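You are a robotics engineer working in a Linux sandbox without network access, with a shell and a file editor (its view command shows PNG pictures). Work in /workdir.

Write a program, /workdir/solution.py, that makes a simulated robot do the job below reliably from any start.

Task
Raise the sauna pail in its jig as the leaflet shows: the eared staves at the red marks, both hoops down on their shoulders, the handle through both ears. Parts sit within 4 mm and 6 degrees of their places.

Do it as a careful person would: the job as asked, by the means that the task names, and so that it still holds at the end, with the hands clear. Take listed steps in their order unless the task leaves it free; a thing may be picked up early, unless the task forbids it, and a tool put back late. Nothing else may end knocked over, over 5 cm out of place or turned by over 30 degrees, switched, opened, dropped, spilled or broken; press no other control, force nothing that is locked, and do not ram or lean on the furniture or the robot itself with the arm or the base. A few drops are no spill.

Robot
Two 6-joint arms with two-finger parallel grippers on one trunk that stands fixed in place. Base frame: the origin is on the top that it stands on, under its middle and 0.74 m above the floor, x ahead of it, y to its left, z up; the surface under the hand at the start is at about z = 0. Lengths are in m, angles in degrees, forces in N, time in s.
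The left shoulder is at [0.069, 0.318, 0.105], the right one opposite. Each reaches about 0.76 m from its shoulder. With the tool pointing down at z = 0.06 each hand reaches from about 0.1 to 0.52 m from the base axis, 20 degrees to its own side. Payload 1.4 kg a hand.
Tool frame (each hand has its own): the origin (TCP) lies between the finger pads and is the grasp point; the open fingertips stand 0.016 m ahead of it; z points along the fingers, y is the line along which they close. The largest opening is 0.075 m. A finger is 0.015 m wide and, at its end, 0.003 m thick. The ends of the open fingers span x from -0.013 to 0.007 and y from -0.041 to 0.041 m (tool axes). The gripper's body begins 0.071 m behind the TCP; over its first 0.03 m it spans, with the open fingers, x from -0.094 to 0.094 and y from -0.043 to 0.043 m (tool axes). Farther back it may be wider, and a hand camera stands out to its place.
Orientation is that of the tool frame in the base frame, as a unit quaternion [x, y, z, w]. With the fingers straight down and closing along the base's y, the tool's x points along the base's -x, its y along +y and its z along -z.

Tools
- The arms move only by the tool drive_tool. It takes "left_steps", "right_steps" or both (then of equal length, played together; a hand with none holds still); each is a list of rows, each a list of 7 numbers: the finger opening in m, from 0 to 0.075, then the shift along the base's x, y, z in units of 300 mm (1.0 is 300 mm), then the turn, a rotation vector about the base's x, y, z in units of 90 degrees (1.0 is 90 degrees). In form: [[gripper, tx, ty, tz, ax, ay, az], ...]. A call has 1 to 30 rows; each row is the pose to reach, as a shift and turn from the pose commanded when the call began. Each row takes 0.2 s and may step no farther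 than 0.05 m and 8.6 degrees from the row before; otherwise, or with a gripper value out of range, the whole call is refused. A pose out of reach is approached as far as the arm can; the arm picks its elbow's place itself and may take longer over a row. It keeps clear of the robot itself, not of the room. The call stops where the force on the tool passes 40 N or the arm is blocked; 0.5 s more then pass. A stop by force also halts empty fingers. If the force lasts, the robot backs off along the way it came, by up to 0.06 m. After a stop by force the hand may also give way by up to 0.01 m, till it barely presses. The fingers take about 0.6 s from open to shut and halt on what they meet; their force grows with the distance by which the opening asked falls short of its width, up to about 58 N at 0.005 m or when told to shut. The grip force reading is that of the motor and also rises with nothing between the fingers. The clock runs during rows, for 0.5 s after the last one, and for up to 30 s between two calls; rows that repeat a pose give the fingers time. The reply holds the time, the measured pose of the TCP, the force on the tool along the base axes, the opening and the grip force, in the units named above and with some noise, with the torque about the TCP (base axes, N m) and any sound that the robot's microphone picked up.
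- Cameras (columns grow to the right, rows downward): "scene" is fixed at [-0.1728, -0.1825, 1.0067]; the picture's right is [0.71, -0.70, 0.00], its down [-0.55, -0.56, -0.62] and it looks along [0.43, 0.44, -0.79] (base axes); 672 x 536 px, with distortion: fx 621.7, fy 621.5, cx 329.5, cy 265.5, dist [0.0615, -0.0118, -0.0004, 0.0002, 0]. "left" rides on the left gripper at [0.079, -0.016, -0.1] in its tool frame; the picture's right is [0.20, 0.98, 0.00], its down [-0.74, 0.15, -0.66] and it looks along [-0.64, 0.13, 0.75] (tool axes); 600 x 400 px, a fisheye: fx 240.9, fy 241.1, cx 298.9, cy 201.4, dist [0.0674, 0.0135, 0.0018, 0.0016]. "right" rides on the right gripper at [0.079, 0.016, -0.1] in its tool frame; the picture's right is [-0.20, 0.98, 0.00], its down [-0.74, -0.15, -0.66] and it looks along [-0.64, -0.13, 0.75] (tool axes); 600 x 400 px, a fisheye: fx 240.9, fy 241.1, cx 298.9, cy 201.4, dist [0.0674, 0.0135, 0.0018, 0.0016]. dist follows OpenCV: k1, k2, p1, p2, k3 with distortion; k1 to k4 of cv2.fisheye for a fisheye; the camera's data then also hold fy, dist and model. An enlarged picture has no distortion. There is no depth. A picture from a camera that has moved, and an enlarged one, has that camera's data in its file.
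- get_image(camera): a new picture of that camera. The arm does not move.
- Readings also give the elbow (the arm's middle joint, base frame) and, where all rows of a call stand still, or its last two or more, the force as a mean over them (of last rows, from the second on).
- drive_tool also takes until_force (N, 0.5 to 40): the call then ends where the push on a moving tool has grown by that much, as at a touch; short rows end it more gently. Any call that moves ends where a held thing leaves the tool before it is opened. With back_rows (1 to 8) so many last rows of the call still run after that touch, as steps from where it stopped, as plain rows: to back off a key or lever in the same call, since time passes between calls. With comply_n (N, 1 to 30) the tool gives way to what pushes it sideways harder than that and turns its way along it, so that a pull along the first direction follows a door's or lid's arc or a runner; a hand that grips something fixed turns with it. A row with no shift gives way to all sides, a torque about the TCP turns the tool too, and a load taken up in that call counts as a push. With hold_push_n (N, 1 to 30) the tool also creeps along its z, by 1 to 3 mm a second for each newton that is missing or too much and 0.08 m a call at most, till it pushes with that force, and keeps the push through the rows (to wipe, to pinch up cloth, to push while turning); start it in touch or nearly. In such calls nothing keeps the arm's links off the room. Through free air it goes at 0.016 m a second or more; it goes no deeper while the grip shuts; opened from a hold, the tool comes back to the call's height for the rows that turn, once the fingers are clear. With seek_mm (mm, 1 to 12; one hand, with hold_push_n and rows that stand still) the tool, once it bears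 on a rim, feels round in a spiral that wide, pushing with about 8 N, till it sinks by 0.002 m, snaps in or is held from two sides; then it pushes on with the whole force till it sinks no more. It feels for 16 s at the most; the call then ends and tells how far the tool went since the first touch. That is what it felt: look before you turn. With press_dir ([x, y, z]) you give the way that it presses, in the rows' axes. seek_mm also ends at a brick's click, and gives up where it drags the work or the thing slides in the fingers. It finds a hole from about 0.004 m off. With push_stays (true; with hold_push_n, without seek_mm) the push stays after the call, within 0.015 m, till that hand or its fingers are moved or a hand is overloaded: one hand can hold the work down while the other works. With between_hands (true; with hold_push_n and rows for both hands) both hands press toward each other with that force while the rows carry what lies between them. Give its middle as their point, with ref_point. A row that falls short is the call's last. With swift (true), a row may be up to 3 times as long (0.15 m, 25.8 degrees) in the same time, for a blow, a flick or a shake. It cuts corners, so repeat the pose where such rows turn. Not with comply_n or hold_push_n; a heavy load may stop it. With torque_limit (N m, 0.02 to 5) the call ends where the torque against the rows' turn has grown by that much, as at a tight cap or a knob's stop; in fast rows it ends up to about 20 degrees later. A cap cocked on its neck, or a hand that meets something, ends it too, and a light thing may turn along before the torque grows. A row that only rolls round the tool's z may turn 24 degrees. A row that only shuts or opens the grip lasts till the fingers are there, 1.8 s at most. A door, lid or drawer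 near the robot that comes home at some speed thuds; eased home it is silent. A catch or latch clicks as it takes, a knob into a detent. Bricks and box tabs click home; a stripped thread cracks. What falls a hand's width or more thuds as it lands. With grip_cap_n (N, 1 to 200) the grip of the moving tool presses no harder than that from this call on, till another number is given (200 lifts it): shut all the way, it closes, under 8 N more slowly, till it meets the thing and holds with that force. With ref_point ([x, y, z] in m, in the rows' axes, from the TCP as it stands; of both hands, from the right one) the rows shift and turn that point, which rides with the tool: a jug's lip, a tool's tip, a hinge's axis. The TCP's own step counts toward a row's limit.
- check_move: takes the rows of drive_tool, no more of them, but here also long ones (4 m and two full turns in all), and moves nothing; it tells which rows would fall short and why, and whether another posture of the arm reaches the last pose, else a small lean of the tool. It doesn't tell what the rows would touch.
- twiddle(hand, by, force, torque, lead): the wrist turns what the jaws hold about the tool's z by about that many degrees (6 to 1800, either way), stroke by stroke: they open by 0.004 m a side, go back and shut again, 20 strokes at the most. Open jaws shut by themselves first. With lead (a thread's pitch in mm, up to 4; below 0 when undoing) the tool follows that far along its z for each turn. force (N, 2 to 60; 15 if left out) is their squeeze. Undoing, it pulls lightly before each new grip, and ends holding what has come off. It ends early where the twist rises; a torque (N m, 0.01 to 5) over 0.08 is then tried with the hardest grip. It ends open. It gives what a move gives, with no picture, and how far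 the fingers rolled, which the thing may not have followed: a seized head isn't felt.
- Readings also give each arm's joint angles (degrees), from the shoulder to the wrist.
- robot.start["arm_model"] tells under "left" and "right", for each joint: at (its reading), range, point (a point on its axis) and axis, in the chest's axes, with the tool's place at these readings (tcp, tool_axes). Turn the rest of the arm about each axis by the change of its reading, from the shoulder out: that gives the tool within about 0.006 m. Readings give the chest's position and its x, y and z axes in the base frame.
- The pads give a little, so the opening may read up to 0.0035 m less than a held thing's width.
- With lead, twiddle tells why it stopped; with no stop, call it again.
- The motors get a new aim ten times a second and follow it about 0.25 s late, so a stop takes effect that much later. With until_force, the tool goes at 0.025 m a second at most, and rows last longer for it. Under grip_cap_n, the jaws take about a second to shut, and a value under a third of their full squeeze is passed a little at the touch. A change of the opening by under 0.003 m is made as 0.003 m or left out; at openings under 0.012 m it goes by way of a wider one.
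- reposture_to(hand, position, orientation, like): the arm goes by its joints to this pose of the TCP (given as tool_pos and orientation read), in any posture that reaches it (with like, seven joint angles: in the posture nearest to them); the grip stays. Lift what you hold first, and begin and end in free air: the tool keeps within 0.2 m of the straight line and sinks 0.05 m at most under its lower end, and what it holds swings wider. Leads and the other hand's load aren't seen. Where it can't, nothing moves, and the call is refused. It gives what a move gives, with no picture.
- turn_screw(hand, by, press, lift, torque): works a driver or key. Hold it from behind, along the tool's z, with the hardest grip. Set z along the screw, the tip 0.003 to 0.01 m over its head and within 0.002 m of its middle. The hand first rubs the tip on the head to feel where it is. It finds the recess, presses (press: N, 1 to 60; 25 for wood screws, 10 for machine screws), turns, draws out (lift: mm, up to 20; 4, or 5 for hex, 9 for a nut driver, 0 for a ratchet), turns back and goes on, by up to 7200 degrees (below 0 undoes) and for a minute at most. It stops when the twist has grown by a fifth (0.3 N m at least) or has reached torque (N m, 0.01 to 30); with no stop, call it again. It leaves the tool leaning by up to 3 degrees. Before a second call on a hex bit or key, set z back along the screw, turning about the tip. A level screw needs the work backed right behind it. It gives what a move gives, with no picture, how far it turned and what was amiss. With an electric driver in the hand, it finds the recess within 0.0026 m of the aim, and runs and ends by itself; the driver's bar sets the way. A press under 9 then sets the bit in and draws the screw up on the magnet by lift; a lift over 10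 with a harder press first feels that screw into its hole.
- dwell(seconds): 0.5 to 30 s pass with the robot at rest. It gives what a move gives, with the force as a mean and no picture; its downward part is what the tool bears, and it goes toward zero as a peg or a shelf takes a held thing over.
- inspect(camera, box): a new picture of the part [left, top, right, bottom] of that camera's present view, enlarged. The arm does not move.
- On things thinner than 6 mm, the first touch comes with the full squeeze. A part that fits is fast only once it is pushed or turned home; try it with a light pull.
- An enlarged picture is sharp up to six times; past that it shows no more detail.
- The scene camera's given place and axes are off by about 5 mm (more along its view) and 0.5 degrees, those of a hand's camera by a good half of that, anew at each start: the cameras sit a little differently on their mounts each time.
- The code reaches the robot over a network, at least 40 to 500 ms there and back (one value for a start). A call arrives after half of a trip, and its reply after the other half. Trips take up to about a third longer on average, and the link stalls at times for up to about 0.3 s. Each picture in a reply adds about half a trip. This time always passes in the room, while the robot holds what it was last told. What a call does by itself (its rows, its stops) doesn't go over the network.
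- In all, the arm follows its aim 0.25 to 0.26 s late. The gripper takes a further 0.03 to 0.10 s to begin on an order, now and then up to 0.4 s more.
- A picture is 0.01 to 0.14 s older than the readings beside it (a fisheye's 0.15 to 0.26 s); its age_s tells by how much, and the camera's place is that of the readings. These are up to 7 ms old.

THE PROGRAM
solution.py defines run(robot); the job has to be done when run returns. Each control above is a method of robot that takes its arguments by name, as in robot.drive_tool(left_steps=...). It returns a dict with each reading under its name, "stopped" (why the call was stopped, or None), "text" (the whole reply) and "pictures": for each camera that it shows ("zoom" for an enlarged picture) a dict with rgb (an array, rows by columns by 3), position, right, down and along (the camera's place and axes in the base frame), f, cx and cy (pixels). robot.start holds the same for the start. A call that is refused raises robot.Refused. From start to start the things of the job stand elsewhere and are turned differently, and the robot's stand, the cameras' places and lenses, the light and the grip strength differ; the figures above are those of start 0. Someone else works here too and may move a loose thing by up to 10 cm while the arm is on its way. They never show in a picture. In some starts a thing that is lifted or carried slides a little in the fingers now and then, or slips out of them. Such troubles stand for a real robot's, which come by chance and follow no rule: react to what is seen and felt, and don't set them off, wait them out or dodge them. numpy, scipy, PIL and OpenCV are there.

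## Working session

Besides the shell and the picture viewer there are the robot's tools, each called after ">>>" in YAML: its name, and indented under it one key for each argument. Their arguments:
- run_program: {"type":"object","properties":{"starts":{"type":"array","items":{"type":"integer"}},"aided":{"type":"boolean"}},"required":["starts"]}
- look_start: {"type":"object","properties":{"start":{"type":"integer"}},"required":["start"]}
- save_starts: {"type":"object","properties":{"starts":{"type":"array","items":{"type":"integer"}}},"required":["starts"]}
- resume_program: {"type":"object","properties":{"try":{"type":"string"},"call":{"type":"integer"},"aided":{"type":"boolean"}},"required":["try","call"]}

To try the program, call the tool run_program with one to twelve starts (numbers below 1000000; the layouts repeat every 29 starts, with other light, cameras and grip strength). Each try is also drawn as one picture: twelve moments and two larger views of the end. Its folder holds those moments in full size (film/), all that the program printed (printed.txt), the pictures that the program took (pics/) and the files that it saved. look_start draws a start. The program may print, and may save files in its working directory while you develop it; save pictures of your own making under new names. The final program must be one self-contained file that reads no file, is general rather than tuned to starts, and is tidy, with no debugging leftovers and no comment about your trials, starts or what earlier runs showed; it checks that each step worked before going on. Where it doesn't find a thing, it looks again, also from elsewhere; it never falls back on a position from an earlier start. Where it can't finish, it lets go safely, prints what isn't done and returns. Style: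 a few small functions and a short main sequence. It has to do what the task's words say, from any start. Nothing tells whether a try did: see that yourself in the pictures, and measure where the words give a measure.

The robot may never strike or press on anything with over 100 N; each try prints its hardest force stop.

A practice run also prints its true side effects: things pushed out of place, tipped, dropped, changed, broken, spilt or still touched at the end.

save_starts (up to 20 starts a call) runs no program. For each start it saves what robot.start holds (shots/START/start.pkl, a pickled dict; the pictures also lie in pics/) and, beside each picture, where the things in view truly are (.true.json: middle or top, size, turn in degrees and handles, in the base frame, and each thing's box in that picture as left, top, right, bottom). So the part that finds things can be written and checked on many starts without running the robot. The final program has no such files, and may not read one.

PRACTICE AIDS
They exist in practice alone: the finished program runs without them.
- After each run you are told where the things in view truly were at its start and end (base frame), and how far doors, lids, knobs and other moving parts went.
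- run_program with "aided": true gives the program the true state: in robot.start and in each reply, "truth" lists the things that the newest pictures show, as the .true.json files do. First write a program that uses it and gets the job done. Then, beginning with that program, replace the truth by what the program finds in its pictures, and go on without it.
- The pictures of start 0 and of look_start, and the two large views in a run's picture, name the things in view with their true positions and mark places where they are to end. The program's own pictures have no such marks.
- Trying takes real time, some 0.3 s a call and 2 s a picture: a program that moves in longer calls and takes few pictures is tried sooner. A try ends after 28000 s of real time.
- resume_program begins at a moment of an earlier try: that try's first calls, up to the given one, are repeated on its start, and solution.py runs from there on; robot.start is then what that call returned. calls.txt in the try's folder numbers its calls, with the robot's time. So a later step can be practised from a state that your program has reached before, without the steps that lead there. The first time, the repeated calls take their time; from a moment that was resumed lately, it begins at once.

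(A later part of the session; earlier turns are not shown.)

```bash
cd /workdir; python3 - <<'E'
import json,pickle,os
for s in sorted(map(int,os.listdir('shots'))):
    if not os.path.exists(f'/workdir/shots/{s}/start.pkl'): continue
    d=pickle.load(open(f'/workdir/shots/{s}/start.pkl','rb'))
    t=json.load(open(f'/workdir/shots/{s}/pics/000_scene.true.json'))
    print(s,d['left_tool_pos'],d['pictures']['scene']['position'], round(d['pictures']['scene']['f']), d['pictures']['left']['f'],' | '.join(f"{x['name'][:8]} {x['centre'][0]:.3f} {x['centre'][1]:.3f} {x['yaw']:.0f}" for x in t['things'] if x['name'] in('pail bottom','broad hoop','narrow hoop','pail handle','leaflet')), [ (x['centre'][:2]) for x in t['things'] if 'eared' in x['name']])
E
cat > solution.py <<'E'
import numpy as np
def run(robot):
    r=robot.get_image(camera='scene')
    for box in [(220,30,330,120),(325,30,435,120),(220,90,330,190),(325,90,435,190),(270,220,380,330),(360,180,470,290),(220,180,330,290),(170,130,260,210)]:
        r=robot.inspect(camera='scene',box=list(box))
        print({k:(v if k!='rgb' else v.shape) for k,v in r['pictures']['zoom'].items()})
    print(r['text'])
E
```

```text
0 [0.1864, 0.6268, 0.1138] [-0.1728 -0.1825  1.0067] 622 240.9 pail bot 0.415 0.648 -98 | broad ho 0.197 0.678 -104 | narrow h 0.317 -0.017 -92 | pail han 0.440 0.025 -90 [[0.434, 0.52], [0.434, 0.18]]
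2 [0.1863, 0.6285, 0.1167] [-0.0223  0.4199  1.1688] 542 240.9 pail bot 0.479 0.657 -120 | broad ho 0.270 0.708 -96 | narrow h 0.183 0.006 -83 | pail han 0.440 0.025 -90 [[0.434, 0.52], [0.434, 0.18]]
3 [0.1852, 0.6292, 0.1166] [-0.1293  0.2262  1.5396] 716 240.9 pail bot 0.434 0.699 -89 | broad ho 0.244 0.681 -89 | narrow h 0.207 0.002 -117 | pail han 0.440 0.025 -90 [[0.434, 0.519], [0.434, 0.18]]
5 [0.1837, 0.6244, 0.1116] [-0.1123 -0.5293  0.7162] 638 240.9 pail bot 0.491 0.636 -98 | broad ho 0.251 0.717 -89 | narrow h 0.327 0.042 -88 | pail han 0.440 0.025 -90 [[0.434, 0.521], [0.434, 0.18]]
6 [0.1861, 0.6284, 0.1166] [-0.0122  0.4423  1.18  ] 525 240.9 pail bot 0.486 0.691 -78 | broad ho 0.278 0.715 -75 | narrow h 0.179 0.033 -99 | pail han 0.440 0.025 -90 [[0.434, 0.52], [0.434, 0.18]]
7 [0.1881, 0.6268, 0.0957] [-0.4021 -0.7181  0.9623] 718 240.9 pail bot 0.503 0.672 -98 | broad ho 0.278 0.668 -101 | narrow h 0.203 0.032 -107 | pail han 0.440 0.025 -90 [[0.434, 0.519], [0.434, 0.18]]
8 [0.1857, 0.6287, 0.1171] [-0.1495 -0.3723  0.8301] 550 240.9 pail bot 0.594 0.584 -78 | broad ho 0.200 0.691 -102 | narrow h 0.247 -0.015 -89 | pail han 0.440 0.025 -90 [[0.434, 0.52], [0.434, 0.18]]
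9 [0.1864, 0.6227, 0.1128] [-0.0428 -0.2116  1.4652] 709 240.9 pail bot 0.378 0.733 -97 | broad ho 0.185 0.671 -79 | narrow h 0.278 0.021 -99 | pail han 0.440 0.025 -90 [[0.434, 0.52], [0.434, 0.18]]
10 [0.1902, 0.6265, 0.1155] [0.0576 0.327  1.1973] 476 240.9 pail bot 0.575 0.640 -85 | broad ho 0.265 0.672 -87 | narrow h 0.231 0.000 -75 | pail han 0.440 0.025 -90 [[0.434, 0.519], [0.434, 0.18]]
11 [0.1855, 0.6288, 0.1168] [-0.1269 -0.4676  0.8376] 546 240.9 pail bot 0.515 0.660 -65 | broad ho 0.259 0.689 -104 | narrow h 0.218 -0.004 -61 | pail han 0.440 0.025 -90 [[0.434, 0.52], [0.434, 0.18]]
12 [0.3976, 0.2931, 0.1057] [0.0105 0.1575 1.1873] 524 240.9 pail bot 0.418 0.679 -73 | broad ho 0.184 0.689 -80 | narrow h 0.293 0.009 -53 | pail han 0.440 0.025 -90 | leaflet 0.632 0.312 -92 [[0.434, 0.52], [0.434, 0.18]]
14 [0.1863, 0.6288, 0.1164] [0.0252 0.1663 1.2126] 541 240.9 pail bot 0.466 0.681 -72 | broad ho 0.261 0.694 -93 | narrow h 0.213 -0.007 -106 | pail han 0.440 0.025 -90 [[0.434, 0.52], [0.434, 0.18]]
15 [0.1881, 0.6272, 0.118] [0.0243 0.4636 1.1783] 547 240.9 pail bot 0.453 0.680 -91 | broad ho 0.225 0.665 -79 | narrow h 0.276 -0.011 -79 | pail han 0.440 0.025 -90 [[0.434, 0.52], [0.434, 0.18]]
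16 [0.1862, 0.628, 0.1169] [0.0247 0.4581 1.2179] 535 240.9 pail bot 0.479 0.705 -121 | broad ho 0.257 0.692 -92 | narrow h 0.291 -0.017 -79 | pail han 0.440 0.025 -90 [[0.434, 0.52], [0.434, 0.18]]
18 [0.1879, 0.6289, 0.1097] [-0.0069  0.0115  1.1482] 542 240.9 pail bot 0.437 0.678 -83 | broad ho 0.231 0.695 -103 | narrow h 0.180 0.013 -63 | pail han 0.440 0.025 -90 [[0.434, 0.52], [0.434, 0.18]]
20 [0.1864, 0.6292, 0.1202] [-0.0551  0.2543  1.1818] 567 240.9 pail bot 0.525 0.664 -75 | broad ho 0.226 0.686 -84 | narrow h 0.289 -0.012 -100 | pail han 0.440 0.025 -90 [[0.434, 0.52], [0.434, 0.18]]
21 [0.1854, 0.6286, 0.1165] [-0.0087  0.0032  1.1985] 570 240.9 pail bot 0.430 0.723 -112 | broad ho 0.202 0.695 -97 | narrow h 0.300 0.000 -93 | pail han 0.440 0.025 -90 [[0.434, 0.52], [0.434, 0.18]]
22 [0.1836, 0.625, 0.1033] [-0.1533  0.3521  1.5293] 718 240.9 pail bot 0.460 0.689 -68 | broad ho 0.223 0.709 -91 | narrow h 0.284 0.026 -98 | pail han 0.440 0.025 -90 [[0.434, 0.52], [0.434, 0.18]]
23 [0.1899, 0.6267, 0.1152] [9.0000e-04 1.6400e-01 1.2037e+00] 559 240.9 pail bot 0.481 0.684 -79 | broad ho 0.266 0.684 -102 | narrow h 0.305 -0.015 -97 | pail han 0.440 0.025 -90 [[0.434, 0.52], [0.434, 0.18]]
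24 [0.1843, 0.6244, 0.1126] [-0.0913 -0.5264  0.8383] 613 240.9 pail bot 0.526 0.674 -87 | broad ho 0.282 0.658 -94 | narrow h 0.275 -0.008 -95 | pail han 0.440 0.025 -90 [[0.434, 0.52], [0.434, 0.18]]
25 [0.1861, 0.6287, 0.1171] [0.0053 0.3792 1.1801] 505 240.9 pail bot 0.473 0.663 -87 | broad ho 0.259 0.670 -94 | narrow h 0.325 -0.022 -85 | pail han 0.440 0.025 -90 [[0.434, 0.519], [0.434, 0.18]]
26 [0.1885, 0.6263, 0.1143] [-0.142  -0.8773  1.5097] 718 240.9 pail bot 0.517 0.652 -96 | broad ho 0.267 0.679 -79 | narrow h 0.181 0.014 -99 | pail han 0.440 0.025 -90 [[0.434, 0.52], [0.434, 0.18]]
28 [0.1889, 0.6267, 0.1151] [-0.1385 -0.2276  0.9793] 551 240.9 pail bot 0.579 0.588 -75 | broad ho 0.168 0.659 -94 | narrow h 0.307 -0.014 -79 | pail han 0.440 0.025 -90 [[0.434, 0.52], [0.434, 0.18]]
30 [0.1866, 0.6238, 0.1129] [-0.0162  0.505   1.198 ] 570 240.9 pail bot 0.487 0.709 -116 | broad ho 0.282 0.678 -95 | narrow h 0.246 -0.019 -54 | pail han 0.440 0.025 -90 [[0.434, 0.52], [0.434, 0.18]]
33 [0.1894, 0.6275, 0.1078] [0.0396 0.3693 1.2085] 459 240.9 pail bot 0.512 0.678 -106 | broad ho 0.201 0.689 -74 | narrow h 0.227 0.032 -96 | pail han 0.440 0.025 -90 [[0.434, 0.52], [0.434, 0.18]]
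42 [0.1837, 0.6241, 0.1093] [0.0099 0.4277 1.1647] 525 240.9 pail bot 0.430 0.680 -90 | broad ho 0.235 0.706 -111 | narrow h 0.306 -0.012 -77 | pail han 0.440 0.025 -90 [[0.434, 0.52], [0.434, 0.18]]
```

>>> look_start:
  start: 10

```text
t: 0.0
left_tool_pos: [0.1902, 0.6265, 0.1155]
left_orientation: [-0.007, 1.0, 0.006, 0.01]
left_contact_force: [-0.4, 0.1, 0.8]
left_moment: [0.0, 0.0, 0.01]
left_opening: 0.075
left_grip_force: 0.0
left_joint angles: [-62.3, 20.8, 0.0, 81.9, 76.2, 89.3, -61.5]
left_elbow: [0.1129, 0.4011, 0.3519]
right_tool_pos: [0.3985, -0.2949, 0.1223]
right_orientation: [0.003, 1.0, 0.006, -0.009]
right_contact_force: [-0.7, -0.3, 0.0]
right_moment: [0.01, 0.0, 0.0]
right_opening: 0.075
right_grip_force: 0.1
right_joint angles: [0.4, 25.9, 0.0, 73.5, 81.6, 89.3, 0.7]
right_elbow: [0.1949, -0.2992, 0.343]
chest position: [0.0001, 0.0001, 0.105]
chest axes: [[1.0, 0.0, 0.0], [0.0, 1.0, 0.0], [0.0, 0.0, 1.0]]
pictures: runs/003_start10/pics/000_scene.png, runs/003_start10/pics/000_right.png, runs/003_start10/pics/000_left.png
```

>>> run_program:
  starts: [10]
  aided: true

```text
start 10: the program ran to its end; ended at 2 s after 9 calls; force stops 0; side effects: none; picture: runs/004_start10/film.png
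truly, at the start (base frame, m): pail bottom middle [0.575, 0.64, 0.025], turned -85.0 degrees; plain stave middle [0.226, 0.52, 0.069], turned -90.0 degrees; plain stave middle [0.278, 0.52, 0.069], turned -90.0 degrees; plain stave middle [0.33, 0.52, 0.069], turned -90.0 degrees; plain stave middle [0.382, 0.52, 0.069], turned -90.0 degrees; eared stave middle [0.434, 0.519, 0.1], turned -90.0 degrees; plain stave middle [0.226, 0.18, 0.069], turned -90.0 degrees; plain stave middle [0.278, 0.18, 0.069], turned -90.0 degrees; plain stave middle [0.33, 0.18, 0.069], turned -90.0 degrees; plain stave middle [0.382, 0.18, 0.069], turned -90.0 degrees; eared stave middle [0.434, 0.18, 0.1], turned -90.0 degrees; broad hoop middle [0.265, 0.672, 0.011], turned -87.0 degrees; narrow hoop middle [0.231, 0.0, 0.007], turned -75.0 degrees; pail handle middle [0.44, 0.025, 0.027], turned -90.0 degrees; new leather middle [0.3, -0.365, 0.008], turned -90.0 degrees; new leather middle [0.25, -0.44, 0.008], turned -90.0 degrees
truly, at the end (base frame, m): pail bottom middle [0.575, 0.64, 0.025], turned -85.0 degrees; plain stave middle [0.226, 0.52, 0.069], turned -90.0 degrees; plain stave middle [0.278, 0.52, 0.069], turned -90.0 degrees; plain stave middle [0.33, 0.52, 0.069], turned -90.0 degrees; plain stave middle [0.382, 0.52, 0.069], turned -90.0 degrees; eared stave middle [0.434, 0.519, 0.1], turned -90.0 degrees; plain stave middle [0.226, 0.18, 0.069], turned -90.0 degrees; plain stave middle [0.278, 0.18, 0.069], turned -90.0 degrees; plain stave middle [0.33, 0.18, 0.069], turned -90.0 degrees; plain stave middle [0.382, 0.18, 0.069], turned -90.0 degrees; eared stave middle [0.434, 0.18, 0.1], turned -90.0 degrees; broad hoop middle [0.265, 0.672, 0.011],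 turned -87.0 degrees; narrow hoop middle [0.231, 0.0, 0.007], turned -75.0 degrees; pail handle middle [0.44, 0.025, 0.027], turned -90.0 degrees; new leather middle [0.3, -0.365, 0.008], turned -90.0 degrees; new leather middle [0.25, -0.44, 0.008], turned -90.0 degrees
{'position': array([0.0576, 0.327 , 1.1973]), 'right': array([-0.0223, -0.9998,  0.    ]), 'down': array([-0.9749,  0.0218, -0.2217]), 'along': array([ 0.2216, -0.0049, -0.9751]), 'f': 2912.0, 'cx': 666.5, 'cy': 1420.1, 'age_s': 0.079, 'rgb': (538, 672, 3)}
{'position': array([0.0576, 0.327 , 1.1973]), 'right': array([-0.0223, -0.9998,  0.    ]), 'down': array([-0.9749,  0.0218, -0.2217]), 'along': array([ 0.2216, -0.0049, -0.9751]), 'f': 2912.0, 'cx': 29.8, 'cy': 1420.1, 'age_s': 0.075, 'rgb': (538, 672, 3)}
{'position': array([0.0576, 0.327 , 1.1973]), 'right': array([-0.0223, -0.9998,  0.    ]), 'down': array([-0.9749,  0.0218, -0.2217]), 'along': array([ 0.2216, -0.0049, -0.9751]), 'f': 2586.6, 'cx': 630.6, 'cy': 945.8, 'age_s': 0.078, 'rgb': (538, 672, 3)}
{'position': array([0.0576, 0.327 , 1.1973]), 'right': array([-0.0223, -0.9998,  0.    ]), 'down': array([-0.9749,  0.0218, -0.2217]), 'along': array([ 0.2216, -0.0049, -0.9751]), 'f': 2586.6, 'cx': 62.9, 'cy': 945.8, 'age_s': 0.104, 'rgb': (538, 672, 3)}
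{'position': array([0.0576, 0.327 , 1.1973]), 'right': array([-0.0223, -0.9998,  0.    ]), 'down': array([-0.9749,  0.0218, -0.2217]), 'along': array([ 0.2216, -0.0049, -0.9751]), 'f': 2326.6, 'cx': 357.8, 'cy': 222.3, 'age_s': 0.097, 'rgb': (538, 672, 3)}
{'position': array([0.0576, 0.327 , 1.1973]), 'right': array([-0.0223, -0.9998,  0.    ]), 'down': array([-0.9749,  0.0218, -0.2217]), 'along': array([ 0.2216, -0.0049, -0.9751]), 'f': 2330.0, 'cx': -80.5, 'cy': 417.5, 'age_s': 0.079, 'rgb': (538, 672, 3)}
{'position': array([0.0576, 0.327 , 1.1973]), 'right': array([-0.0223, -0.9998,  0.    ]), 'down': array([-0.9749,  0.0218, -0.2217]), 'along': array([ 0.2216, -0.0049, -0.9751]), 'f': 2330.0, 'cx': 601.7, 'cy': 417.5, 'age_s': 0.082, 'rgb': (538, 672, 3)}
{'position': array([0.0576, 0.327 , 1.1973]), 'right': array([-0.0223, -0.9998,  0.    ]), 'down': array([-0.9749,  0.0218, -0.2217]), 'along': array([ 0.2216, -0.0049, -0.9751]), 'f': 3217.0, 'cx': 1104.1, 'cy': 910.0, 'age_s': 0.085, 'rgb': (538, 672, 3)}
6.76 times; it has an f, cx and cy of its own
```

View /workdir/runs/003_start10/pics/000_scene.png

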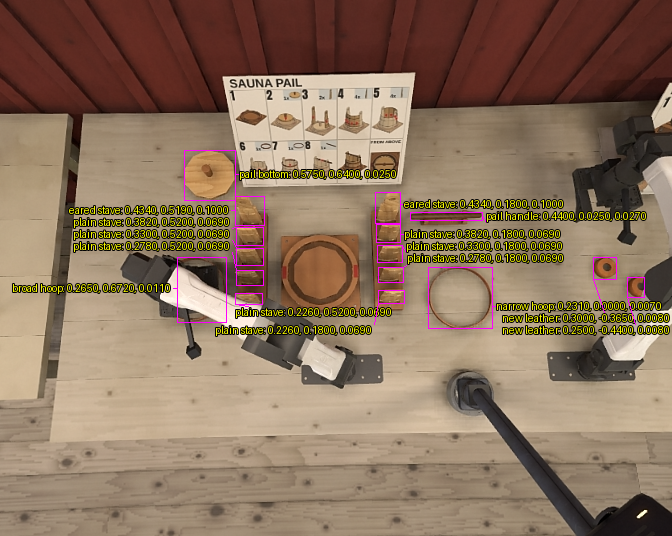

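```bash
cd /workdir; ls runs/004_start10 runs/004_start10/pics; cat runs/004_start10/calls.txt; python3 -c "
from PIL import Image
import glob
fs=sorted(glob.glob('runs/004_start10/pics/*zoom*.png'))
for k in (0,4):
    im=Image.new('RGB',(672*2,538*2))
    for i,f in enumerate(fs[k:k+4]): im.paste(Image.open(f).convert('RGB'),(672*(i%2),538*(i//2)))
    im.save(f'v/z{k}.png')
"
```

```text
runs/004_start10:
calls.txt
film
film.png
pics
printed.txt
solution.py

runs/004_start10/pics:
000_left.json
000_left.png
000_right.json
000_right.png
000_scene.json
000_scene.png
001_scene.json
001_scene.png
002_zoom.json
002_zoom.png
003_zoom.json
003_zoom.png
004_zoom.json
004_zoom.png
005_zoom.json
005_zoom.png
006_zoom.json
006_zoom.png
007_zoom.json
007_zoom.png
008_zoom.json
008_zoom.png
009_zoom.json
009_zoom.png
1 0.1 s get_image
2 0.2 s inspect
3 0.5 s inspect
4 0.7 s inspect
5 0.8 s inspect
6 1.0 s inspect
7 1.1 s inspect
8 1.3 s inspect
9 1.5 s inspect
```

View /workdir/v/z0.png

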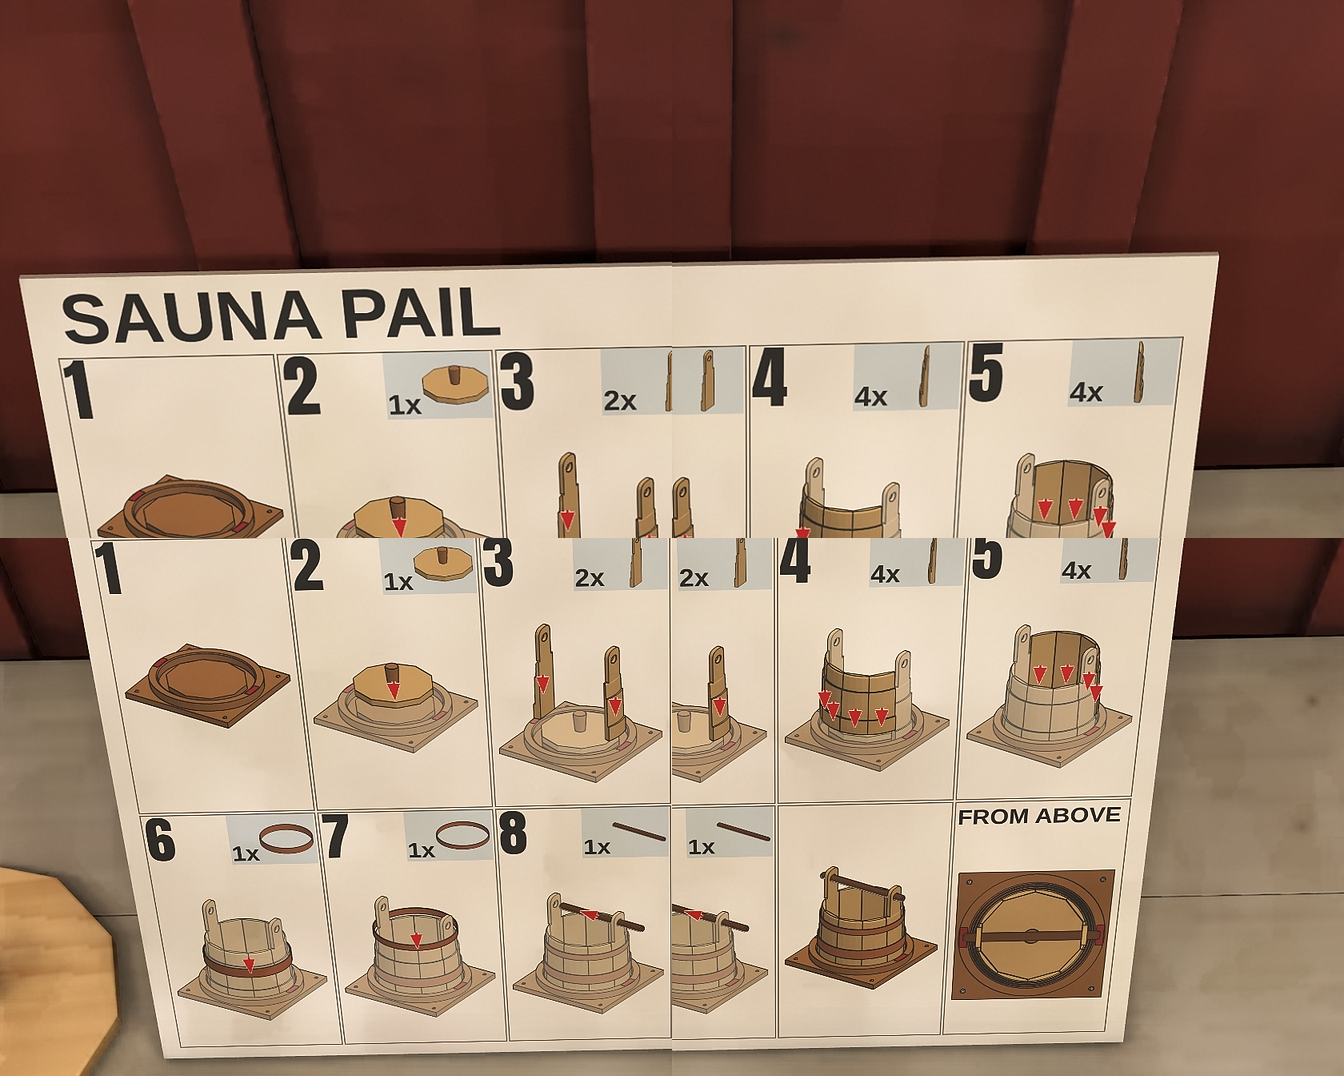

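View /workdir/v/z4.png

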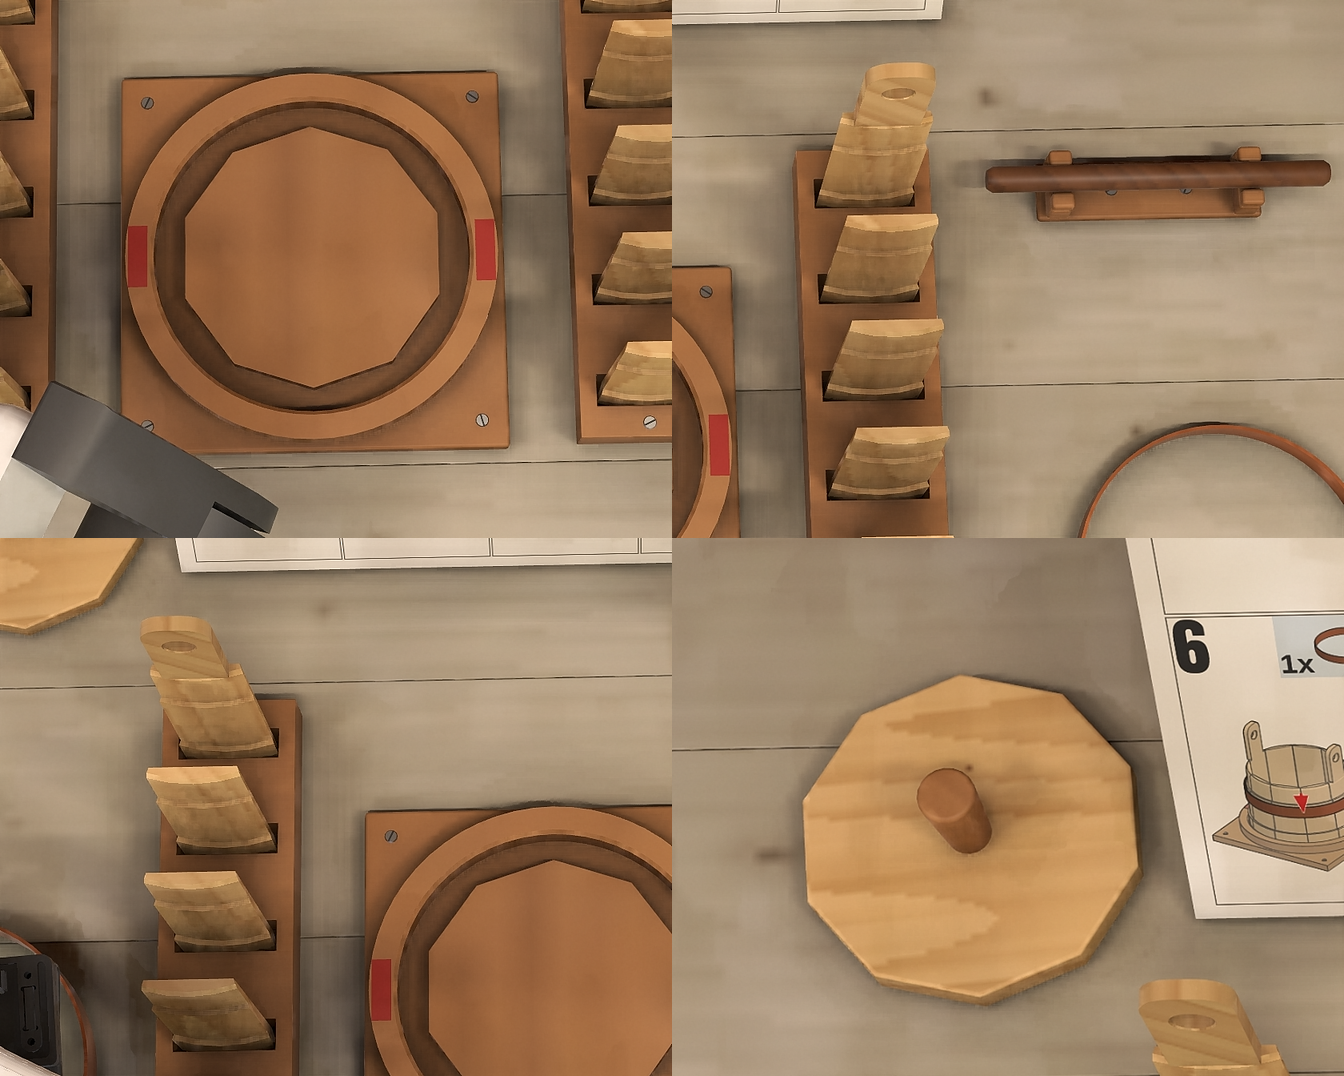

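```bash
cd /workdir; cat > solution.py <<'E'
import numpy as np, cv2, pickle
def proj(c,P):
    d=np.array(P)-c['position']; x=d@c['right']/(d@c['along']); y=d@c['down']/(d@c['along'])
    return c['cx']+c['f']*x, c['cy']+c['f']*y
def run(robot):
    c=robot.start['pictures']['scene']
    for P in [(0.226,0.18,0.075),(0.33,0.18,0.075),(0.434,0.18,0.075),(0.434,0.18,0.15),(0.33,0.28,0.02),(0.33,0.42,0.02),(0.44,0.025,0.027),(0.327,0.042,0.007)]:
        u,v=proj(c,P)
        r=robot.inspect(camera='scene',box=[int(u-56),int(v-45),int(u+56),int(v+45)])
    r=robot.drive_tool(left_steps=[[0.075,0,0,0.1*k,0,0,0] for k in range(1,7)])
    print(r['text']); print(r.keys()); print(r['pictures'].keys())
    r=robot.check_move(left_steps=[[0.075,1,0,0,0,0,0],[0.075,1.5,0,0,0,0,0]])
    print(r)
    r=robot.inspect(camera='left',box=[200,100,400,300])
    print({k:(v if k!='rgb' else v.shape) for k,v in r['pictures']['zoom'].items()})
    print(r.keys())
    r=robot.get_image(camera='left')
    print(r.keys()); print(r['text'])
    r=robot.dwell(seconds=0.5)
    print(r['text'])
E
```

```text
(no output)
```

>>> run_program:
  starts: [5]

```text
start 5: the program ran to its end; ended at 8 s after 13 calls; force stops 0; side effects: none; picture: runs/005_start5/film.png
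truly, at the start (base frame, m): pail bottom middle [0.491, 0.636, 0.025], turned -98.0 degrees; plain stave middle [0.226, 0.52, 0.069], turned -90.0 degrees; plain stave middle [0.278, 0.52, 0.069], turned -90.0 degrees; plain stave middle [0.33, 0.52, 0.069], turned -90.0 degrees; plain stave middle [0.382, 0.52, 0.069], turned -90.0 degrees; eared stave middle [0.434, 0.521, 0.1], turned -88.0 degrees; plain stave middle [0.226, 0.18, 0.069], turned -90.0 degrees; plain stave middle [0.278, 0.18, 0.069], turned -90.0 degrees; plain stave middle [0.33, 0.18, 0.069], turned -90.0 degrees; plain stave middle [0.382, 0.18, 0.069], turned -90.0 degrees; eared stave middle [0.434, 0.18, 0.1], turned -90.0 degrees; broad hoop middle [0.251, 0.717, 0.011], turned -89.0 degrees; narrow hoop middle [0.327, 0.042, 0.007], turned -88.0 degrees; pail handle middle [0.44, 0.025, 0.027], turned -90.0 degrees; new leather middle [0.3, -0.365, 0.008], turned -90.0 degrees; new leather middle [0.25, -0.44, 0.008], turned -90.0 degrees
truly, at the end (base frame, m): pail bottom middle [0.491, 0.636, 0.025], turned -98.0 degrees; plain stave middle [0.226, 0.52, 0.069], turned -90.0 degrees; plain stave middle [0.278, 0.52, 0.069], turned -90.0 degrees; plain stave middle [0.33, 0.52, 0.069], turned -90.0 degrees; plain stave middle [0.382, 0.52, 0.069], turned -90.0 degrees; eared stave middle [0.434, 0.521, 0.1], turned -88.0 degrees; plain stave middle [0.226, 0.18, 0.069], turned -90.0 degrees; plain stave middle [0.278, 0.18, 0.069], turned -90.0 degrees; plain stave middle [0.33, 0.18, 0.069], turned -90.0 degrees; plain stave middle [0.382, 0.18, 0.069], turned -90.0 degrees; eared stave middle [0.434, 0.18, 0.1], turned -90.0 degrees; broad hoop middle [0.251, 0.717, 0.011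], turned -89.0 degrees; narrow hoop middle [0.327, 0.042, 0.007], turned -88.0 degrees; pail handle middle [0.44, 0.025, 0.027], turned -90.0 degrees; new leather middle [0.3, -0.365, 0.008], turned -90.0 degrees; new leather middle [0.25, -0.44, 0.008], turned -90.0 degrees
ht_orientation: [0.003, 1.0, 0.004, -0.009]
right_contact_force: [0.0, 0.2, -0.5]
right_moment: [-0.03, 0.01, -0.02]
right_opening: 0.075
right_grip_force: 0.1
right_joint angles: [0.5, 25.9, 0.0, 73.6, 81.6, 89.5, 0.8]
right_elbow: [0.1952, -0.299, 0.3428]
left joints allow a turn about the tool's z of: [50.0, -10.0]
chest position: [0.0, -0.0, 0.1051]
chest axes: [[1.0, 0.0, 0.0], [0.0, 1.0, 0.0], [0.0, 0.0, 1.0]]
dict_keys(['stopped', 'text', 't', 'left_tool_pos', 'left_orientation', 'left_contact_force', 'left_moment', 'left_opening', 'left_grip_force', 'left_joint angles', 'left_elbow', 'left hand out of reach, approached as far as the arm can', 'right_tool_pos', 'right_orientation', 'right_contact_force', 'right_moment', 'right_opening', 'right_grip_force', 'right_joint angles', 'right_elbow', "left joints allow a turn about the tool's z of", 'chest position', 'chest axes', 'pictures'])
dict_keys([])
{'stopped': None, 'text': 'left hand would fall short: row 1, 2 (row 1: joint 4 at its end (1 is at the shoulder); short by 0.288 m and 0.0 degrees; no clear posture reaches the last pose from here)', 'left hand would fall short': 'row 1, 2 (row 1: joint 4 at its end (1 is at the shoulder); short by 0.288 m and 0.0 degrees; no clear posture reaches the last pose from here)', 'pictures': {}}
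{'position': array([0.1052, 0.603 , 0.2645]), 'right': array([-0.2244,  0.9743,  0.02  ]), 'down': array([0.7359, 0.156 , 0.6589]), 'along': array([ 0.6388,  0.1625, -0.752 ]), 'f': 656.2, 'cx': 296.2, 'cy': 304.4, 'age_s': 0.219, 'rgb': (600, 600, 3)}
dict_keys(['stopped', 'text', '2.72 times; it has an f, cx and cy of its own', 'pictures'])
dict_keys(['stopped', 'text', 'taken', 'pictures'])
taken
t: 7.4
left_tool_pos: [0.1827, 0.6233, 0.1643]
left_orientation: [-0.011, 1.0, 0.009, 0.0]
left_contact_force: [-1.1, -2.2, -2.2]
left_mean force: [-1.09, -2.63, -1.5]
left_moment: [0.01, -0.04, -0.01]
left_opening: 0.075
left_grip_force: 0.0
left_joint angles: [-62.5, 20.9, 0.0, 70.8, 87.4, 90.6, -61.3]
left_elbow: [0.1129, 0.4011, 0.352]
right_tool_pos: [0.3981, -0.2954, 0.1222]
right_orientation: [0.003, 1.0, 0.004, -0.009]
right_contact_force: [0.7, 0.4, 0.2]
right_mean force: [-0.05, -0.05, -0.01]
right_moment: [0.01, 0.01, -0.02]
right_opening: 0.075
right_grip_force: 0.0
right_joint angles: [0.5, 25.9, 0.0, 73.6, 81.6, 89.5, 0.8]
right_elbow: [0.1952, -0.299, 0.3428]
chest position: [0.0, -0.0, 0.1051]
chest axes: [[1.0, 0.0, 0.0], [0.0, 1.0, 0.0], [0.0, 0.0, 1.0]]
```

```bash
cd /workdir; cat > mont.py <<'E'
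import sys,glob
from PIL import Image
def mont(fs,out,cols=3,scale=1):
    ims=[Image.open(f).convert('RGB') for f in fs]
    w=max(i.width for i in ims);h=max(i.height for i in ims)
    rows=(len(ims)+cols-1)//cols
    im=Image.new('RGB',(w*cols,h*rows))
    for i,x in enumerate(ims): im.paste(x,(w*(i%cols),h*(i//cols)))
    if scale!=1: im=im.resize((int(im.width*scale),int(im.height*scale)),Image.LANCZOS)
    im.save(out)
if __name__=='__main__':
    mont(sys.argv[4:],sys.argv[1],int(sys.argv[2]),float(sys.argv[3]))
E
python3 mont.py v/a.png 3 1 runs/005_start5/pics/00[1-9]_zoom.png; head -20 runs/005_start5/printed.txt; cat runs/005_start5/calls.txt; ls runs/005_start5/film
```

```text
t: 4.9
left_tool_pos: [0.1844, 0.6268, 0.1643]
left_orientation: [-0.01, 1.0, 0.017, 0.003]
left_contact_force: [-1.2, -2.2, -1.3]
left_moment: [0.03, -0.03, 0.01]
left_opening: 0.075
left_grip_force: 0.1
left_joint angles: [-62.5, 20.8, 0.0, 70.8, 86.4, 90.6, -61.3]
left_elbow: [0.1129, 0.4011, 0.352]
left hand out of reach, approached as far as the arm can: row 2 (row 2: joint 4 at its end (1 is at the shoulder); short by 0.01 m and 0.0 degrees)
right_tool_pos: [0.3981, -0.2954, 0.1222]
right_orientation: [0.003, 1.0, 0.004, -0.009]
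right_contact_force: [0.0, 0.2, -0.5]
right_moment: [-0.03, 0.01, -0.02]
right_opening: 0.075
right_grip_force: 0.1
right_joint angles: [0.5, 25.9, 0.0, 73.6, 81.6, 89.5, 0.8]
right_elbow: [0.1952, -0.299, 0.3428]
left joints allow a turn about the tool's z of: [50.0, -10.0]
chest position: [0.0, -0.0, 0.1051]
1 0.2 s inspect
2 0.7 s inspect
3 1.1 s inspect
4 1.6 s inspect
5 2.1 s inspect
6 2.6 s inspect
7 3.0 s inspect
8 3.5 s inspect
9 4.9 s drive_tool
10 5.2 s check_move
11 5.5 s inspect
12 6.0 s get_image
13 7.4 s dwell
00_0s.png
01_0s.png
02_0s.png
03_5s.png
04_5s.png
05_5s.png
06_5s.png
07_5s.png
08_5s.png
09_8s.png
10_8s.png
11_8s.png
```

View /workdir/v/a.png

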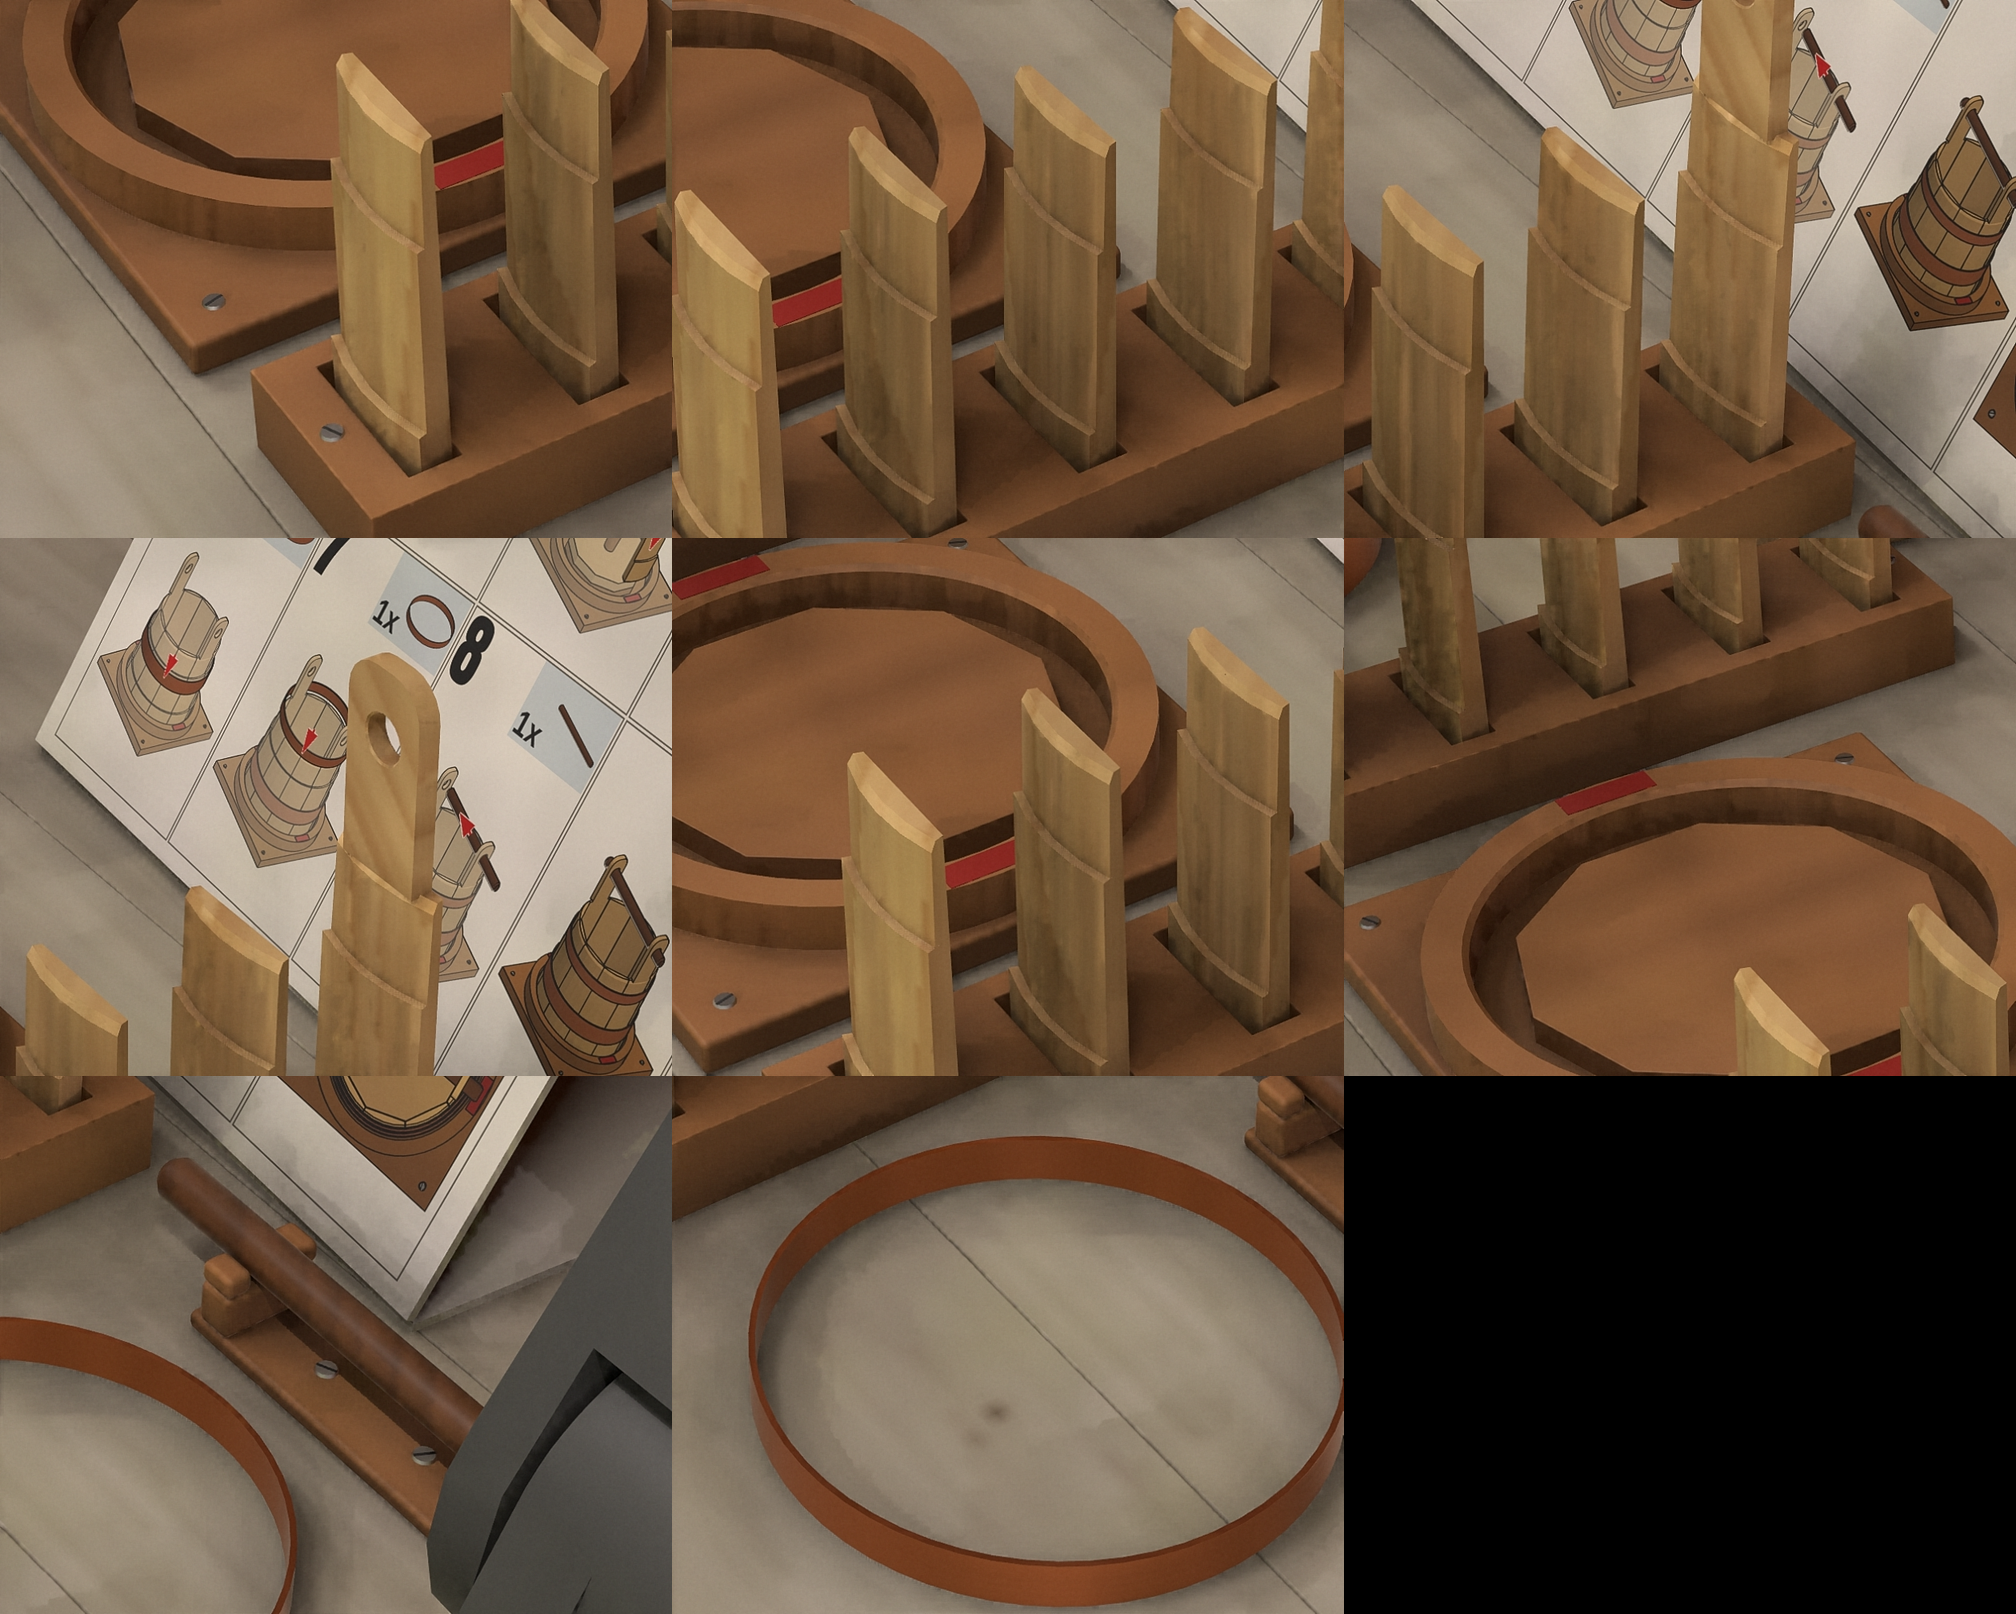

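```bash
cd /workdir; cat > kin.py <<'E'
import numpy as np
from scipy.spatial.transform import Rotation as Rot
def rv(v): return Rot.from_rotvec(v).as_matrix()
def lg(R): return Rot.from_matrix(R).as_rotvec()
def T(R=np.eye(3),p=(0,0,0)):
    M=np.eye(4);M[:3,:3]=R;M[:3,3]=p;return M
inv=np.linalg.inv
def Rz(a): return rv([0,0,np.radians(a)])
def Ry(a): return rv([0,np.radians(a),0])
def Rx(a): return rv([np.radians(a),0,0])
DOWN=np.diag([-1.,1,-1])
class Kin:
    def __init__(s,start,side='left'):
        m=start['arm_model'][side]; k=[0,1,3,4,5,6]; c=np.array(start['chest position'])
        s.q0=np.radians(m['at'])[k]; s.lim=np.radians(m['range'])[k]
        s.pt=np.array(m['point'])[k]+c; s.ax=np.array(m['axis'])[k]; s.ax/=np.linalg.norm(s.ax,axis=1)[:,None]
        s.M=T(Rot.from_matrix(np.array(m['tool_axes']).T).as_matrix(),np.array(m['tcp'])+c)
    def fk(s,q,jac=False):
        A=np.eye(4);ax=[];pt=[]
        for i in range(6):
            ax.append(A[:3,:3]@s.ax[i]);pt.append(A[:3,:3]@s.pt[i]+A[:3,3])
            R=rv(s.ax[i]*(q[i]-s.q0[i]));A=A@T(R,s.pt[i]-R@s.pt[i])
        A=A@s.M
        if not jac: return A
        ax=np.array(ax);pt=np.array(pt)
        return A,np.vstack([np.cross(ax,A[:3,3]-pt).T,ax.T]),pt
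    def ik(s,G,q=None):
        if q is None:
            az=np.arctan2(G[1,3]-s.pt[0,1],G[0,3]-s.pt[0,0]); yaw=np.arctan2(-G[0,1],G[1,1])
            q=np.radians([0,20,80,70,90,0]);q[0]=az*s.ax[0,2];q[5]=((yaw-az+np.pi)%(2*np.pi)-np.pi)
        q=q.copy()
        for it in range(60):
            A,J,_=s.fk(q,True); e=np.r_[G[:3,3]-A[:3,3],lg(G[:3,:3]@A[:3,:3].T)]
            if np.abs(e).max()<1e-5: return q,True
            d=np.linalg.solve(J.T@J+1e-5*np.eye(6),J.T@e); q+=d*min(1,0.3/np.abs(d).max())
        return q,False
    def margin(s,q): return np.degrees(np.minimum(q-s.lim[:,0],s.lim[:,1]-q))
E
python3 - <<'E'
import pickle,numpy as np
from kin import *
np.set_printoptions(precision=1,suppress=True,linewidth=200)
st=pickle.load(open('shots/0/start.pkl','rb'));K=Kin(st)
print(K.fk(np.radians([-62.5, 20.9,  70.8, 87.4, 90.6, -61.3]))[:3,3]*1000)
def zmax(x,y,R):
    best=None
    for z in np.arange(0.03,0.5,0.005):
        q,ok=K.ik(T(R,(x,y,z)))
        if ok and K.margin(q).min()>1: best=z
    return best
for tilt in (0,10,20,30):
  print('tilt',tilt)
  for th in range(18,360,36):
    x=.33+.072*np.cos(np.radians(th));y=.35+.072*np.sin(np.radians(th))
    out=[]
    for psi in (th-90,th-270):
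        for t in (tilt,-tilt):
            out.append(zmax(x,y,Rz(psi)@Ry(-t)@DOWN))
    print(th,[None if o is None else round(float(o),3) for o in out])
  for y,psi in((.52,90),(.18,-90)):
    print(y,[zmax(x,y,Rz(psi)@Ry(-tilt)@DOWN) for x in (.226,.278,.33,.382,.434)])
E
```

```text
[182.8 623.3 164. ]
tilt 0
18 [0.16, 0.16, 0.16, 0.16]
54 [0.155, 0.155, None, None]
90 [0.165, 0.165, None, None]
126 [0.17, 0.17, None, None]
162 [0.17, 0.17, None, None]
198 [0.165, 0.165, 0.17, 0.17]
234 [None, None, 0.175, 0.175]
270 [None, None, 0.17, 0.17]
306 [None, None, 0.16, 0.16]
342 [0.165, 0.165, 0.155, 0.155]
0.52 [np.float64(0.16999999999999993), np.float64(0.15999999999999995), np.float64(0.14999999999999994), np.float64(0.12499999999999994), np.float64(0.08999999999999997)]
0.18 [np.float64(0.16999999999999993), np.float64(0.17499999999999993), np.float64(0.16999999999999993), np.float64(0.15499999999999994), np.float64(0.13499999999999995)]
tilt 10
18 [0.16, 0.155, 0.155, 0.165]
54 [0.185, 0.13, None, 0.2]
90 [0.205, 0.12, None, None]
126 [0.21, 0.135, None, None]
162 [0.19, 0.15, None, 0.18]
198 [0.155, 0.17, 0.17, 0.16]
234 [None, None, 0.205, 0.145]
270 [None, None, 0.21, 0.125]
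306 [None, None, 0.2, 0.12]
342 [0.145, 0.185, 0.175, 0.135]
0.52 [np.float64(0.2049999999999999), np.float64(0.19499999999999992), np.float64(0.1799999999999999), np.float64(0.15999999999999995), np.float64(0.12499999999999994)]
0.18 [np.float64(0.18999999999999992), np.float64(0.18999999999999992), np.float64(0.18499999999999991), np.float64(0.16999999999999993), np.float64(0.14999999999999994)]
tilt 20
18 [0.16, 0.145, 0.14, 0.17]
54 [0.21, 0.095, None, 0.225]
90 [0.245, 0.075, None, None]
126 [0.25, 0.095, None, None]
162 [0.21, 0.125, None, 0.195]
198 [0.14, 0.165, 0.17, 0.15]
234 [None, None, 0.235, 0.115]
270 [None, None, 0.255, 0.085]
306 [None, None, 0.235, 0.08]
342 [0.115, 0.205, 0.19, 0.11]
0.52 [np.float64(0.2349999999999999), np.float64(0.2249999999999999), np.float64(0.2099999999999999), np.float64(0.18999999999999992), np.float64(0.15999999999999995)]
0.18 [np.float64(0.2049999999999999), np.float64(0.2049999999999999), np.float64(0.19999999999999993), np.float64(0.18499999999999991), np.float64(0.16499999999999992)]
tilt 30
18 [0.16, 0.13, 0.125, 0.165]
54 [0.235, 0.055, None, 0.25]
90 [0.29, None, None, None]
126 [0.295, 0.05, None, None]
162 [0.225, 0.105, None, 0.205]
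198 [0.12, 0.16, 0.16, 0.135]
234 [None, None, 0.265, 0.08]
270 [None, None, 0.3, 0.035]
306 [None, None, 0.27, 0.03]
342 [None, 0.22, 0.205, 0.08]
0.52 [np.float64(0.2699999999999999), np.float64(0.2599999999999999), np.float64(0.24499999999999988), np.float64(0.2199999999999999), np.float64(0.18999999999999992)]
0.18 [np.float64(0.2149999999999999), np.float64(0.2149999999999999), np.float64(0.2099999999999999), np.float64(0.19999999999999993), np.float64(0.17499999999999993)]
```

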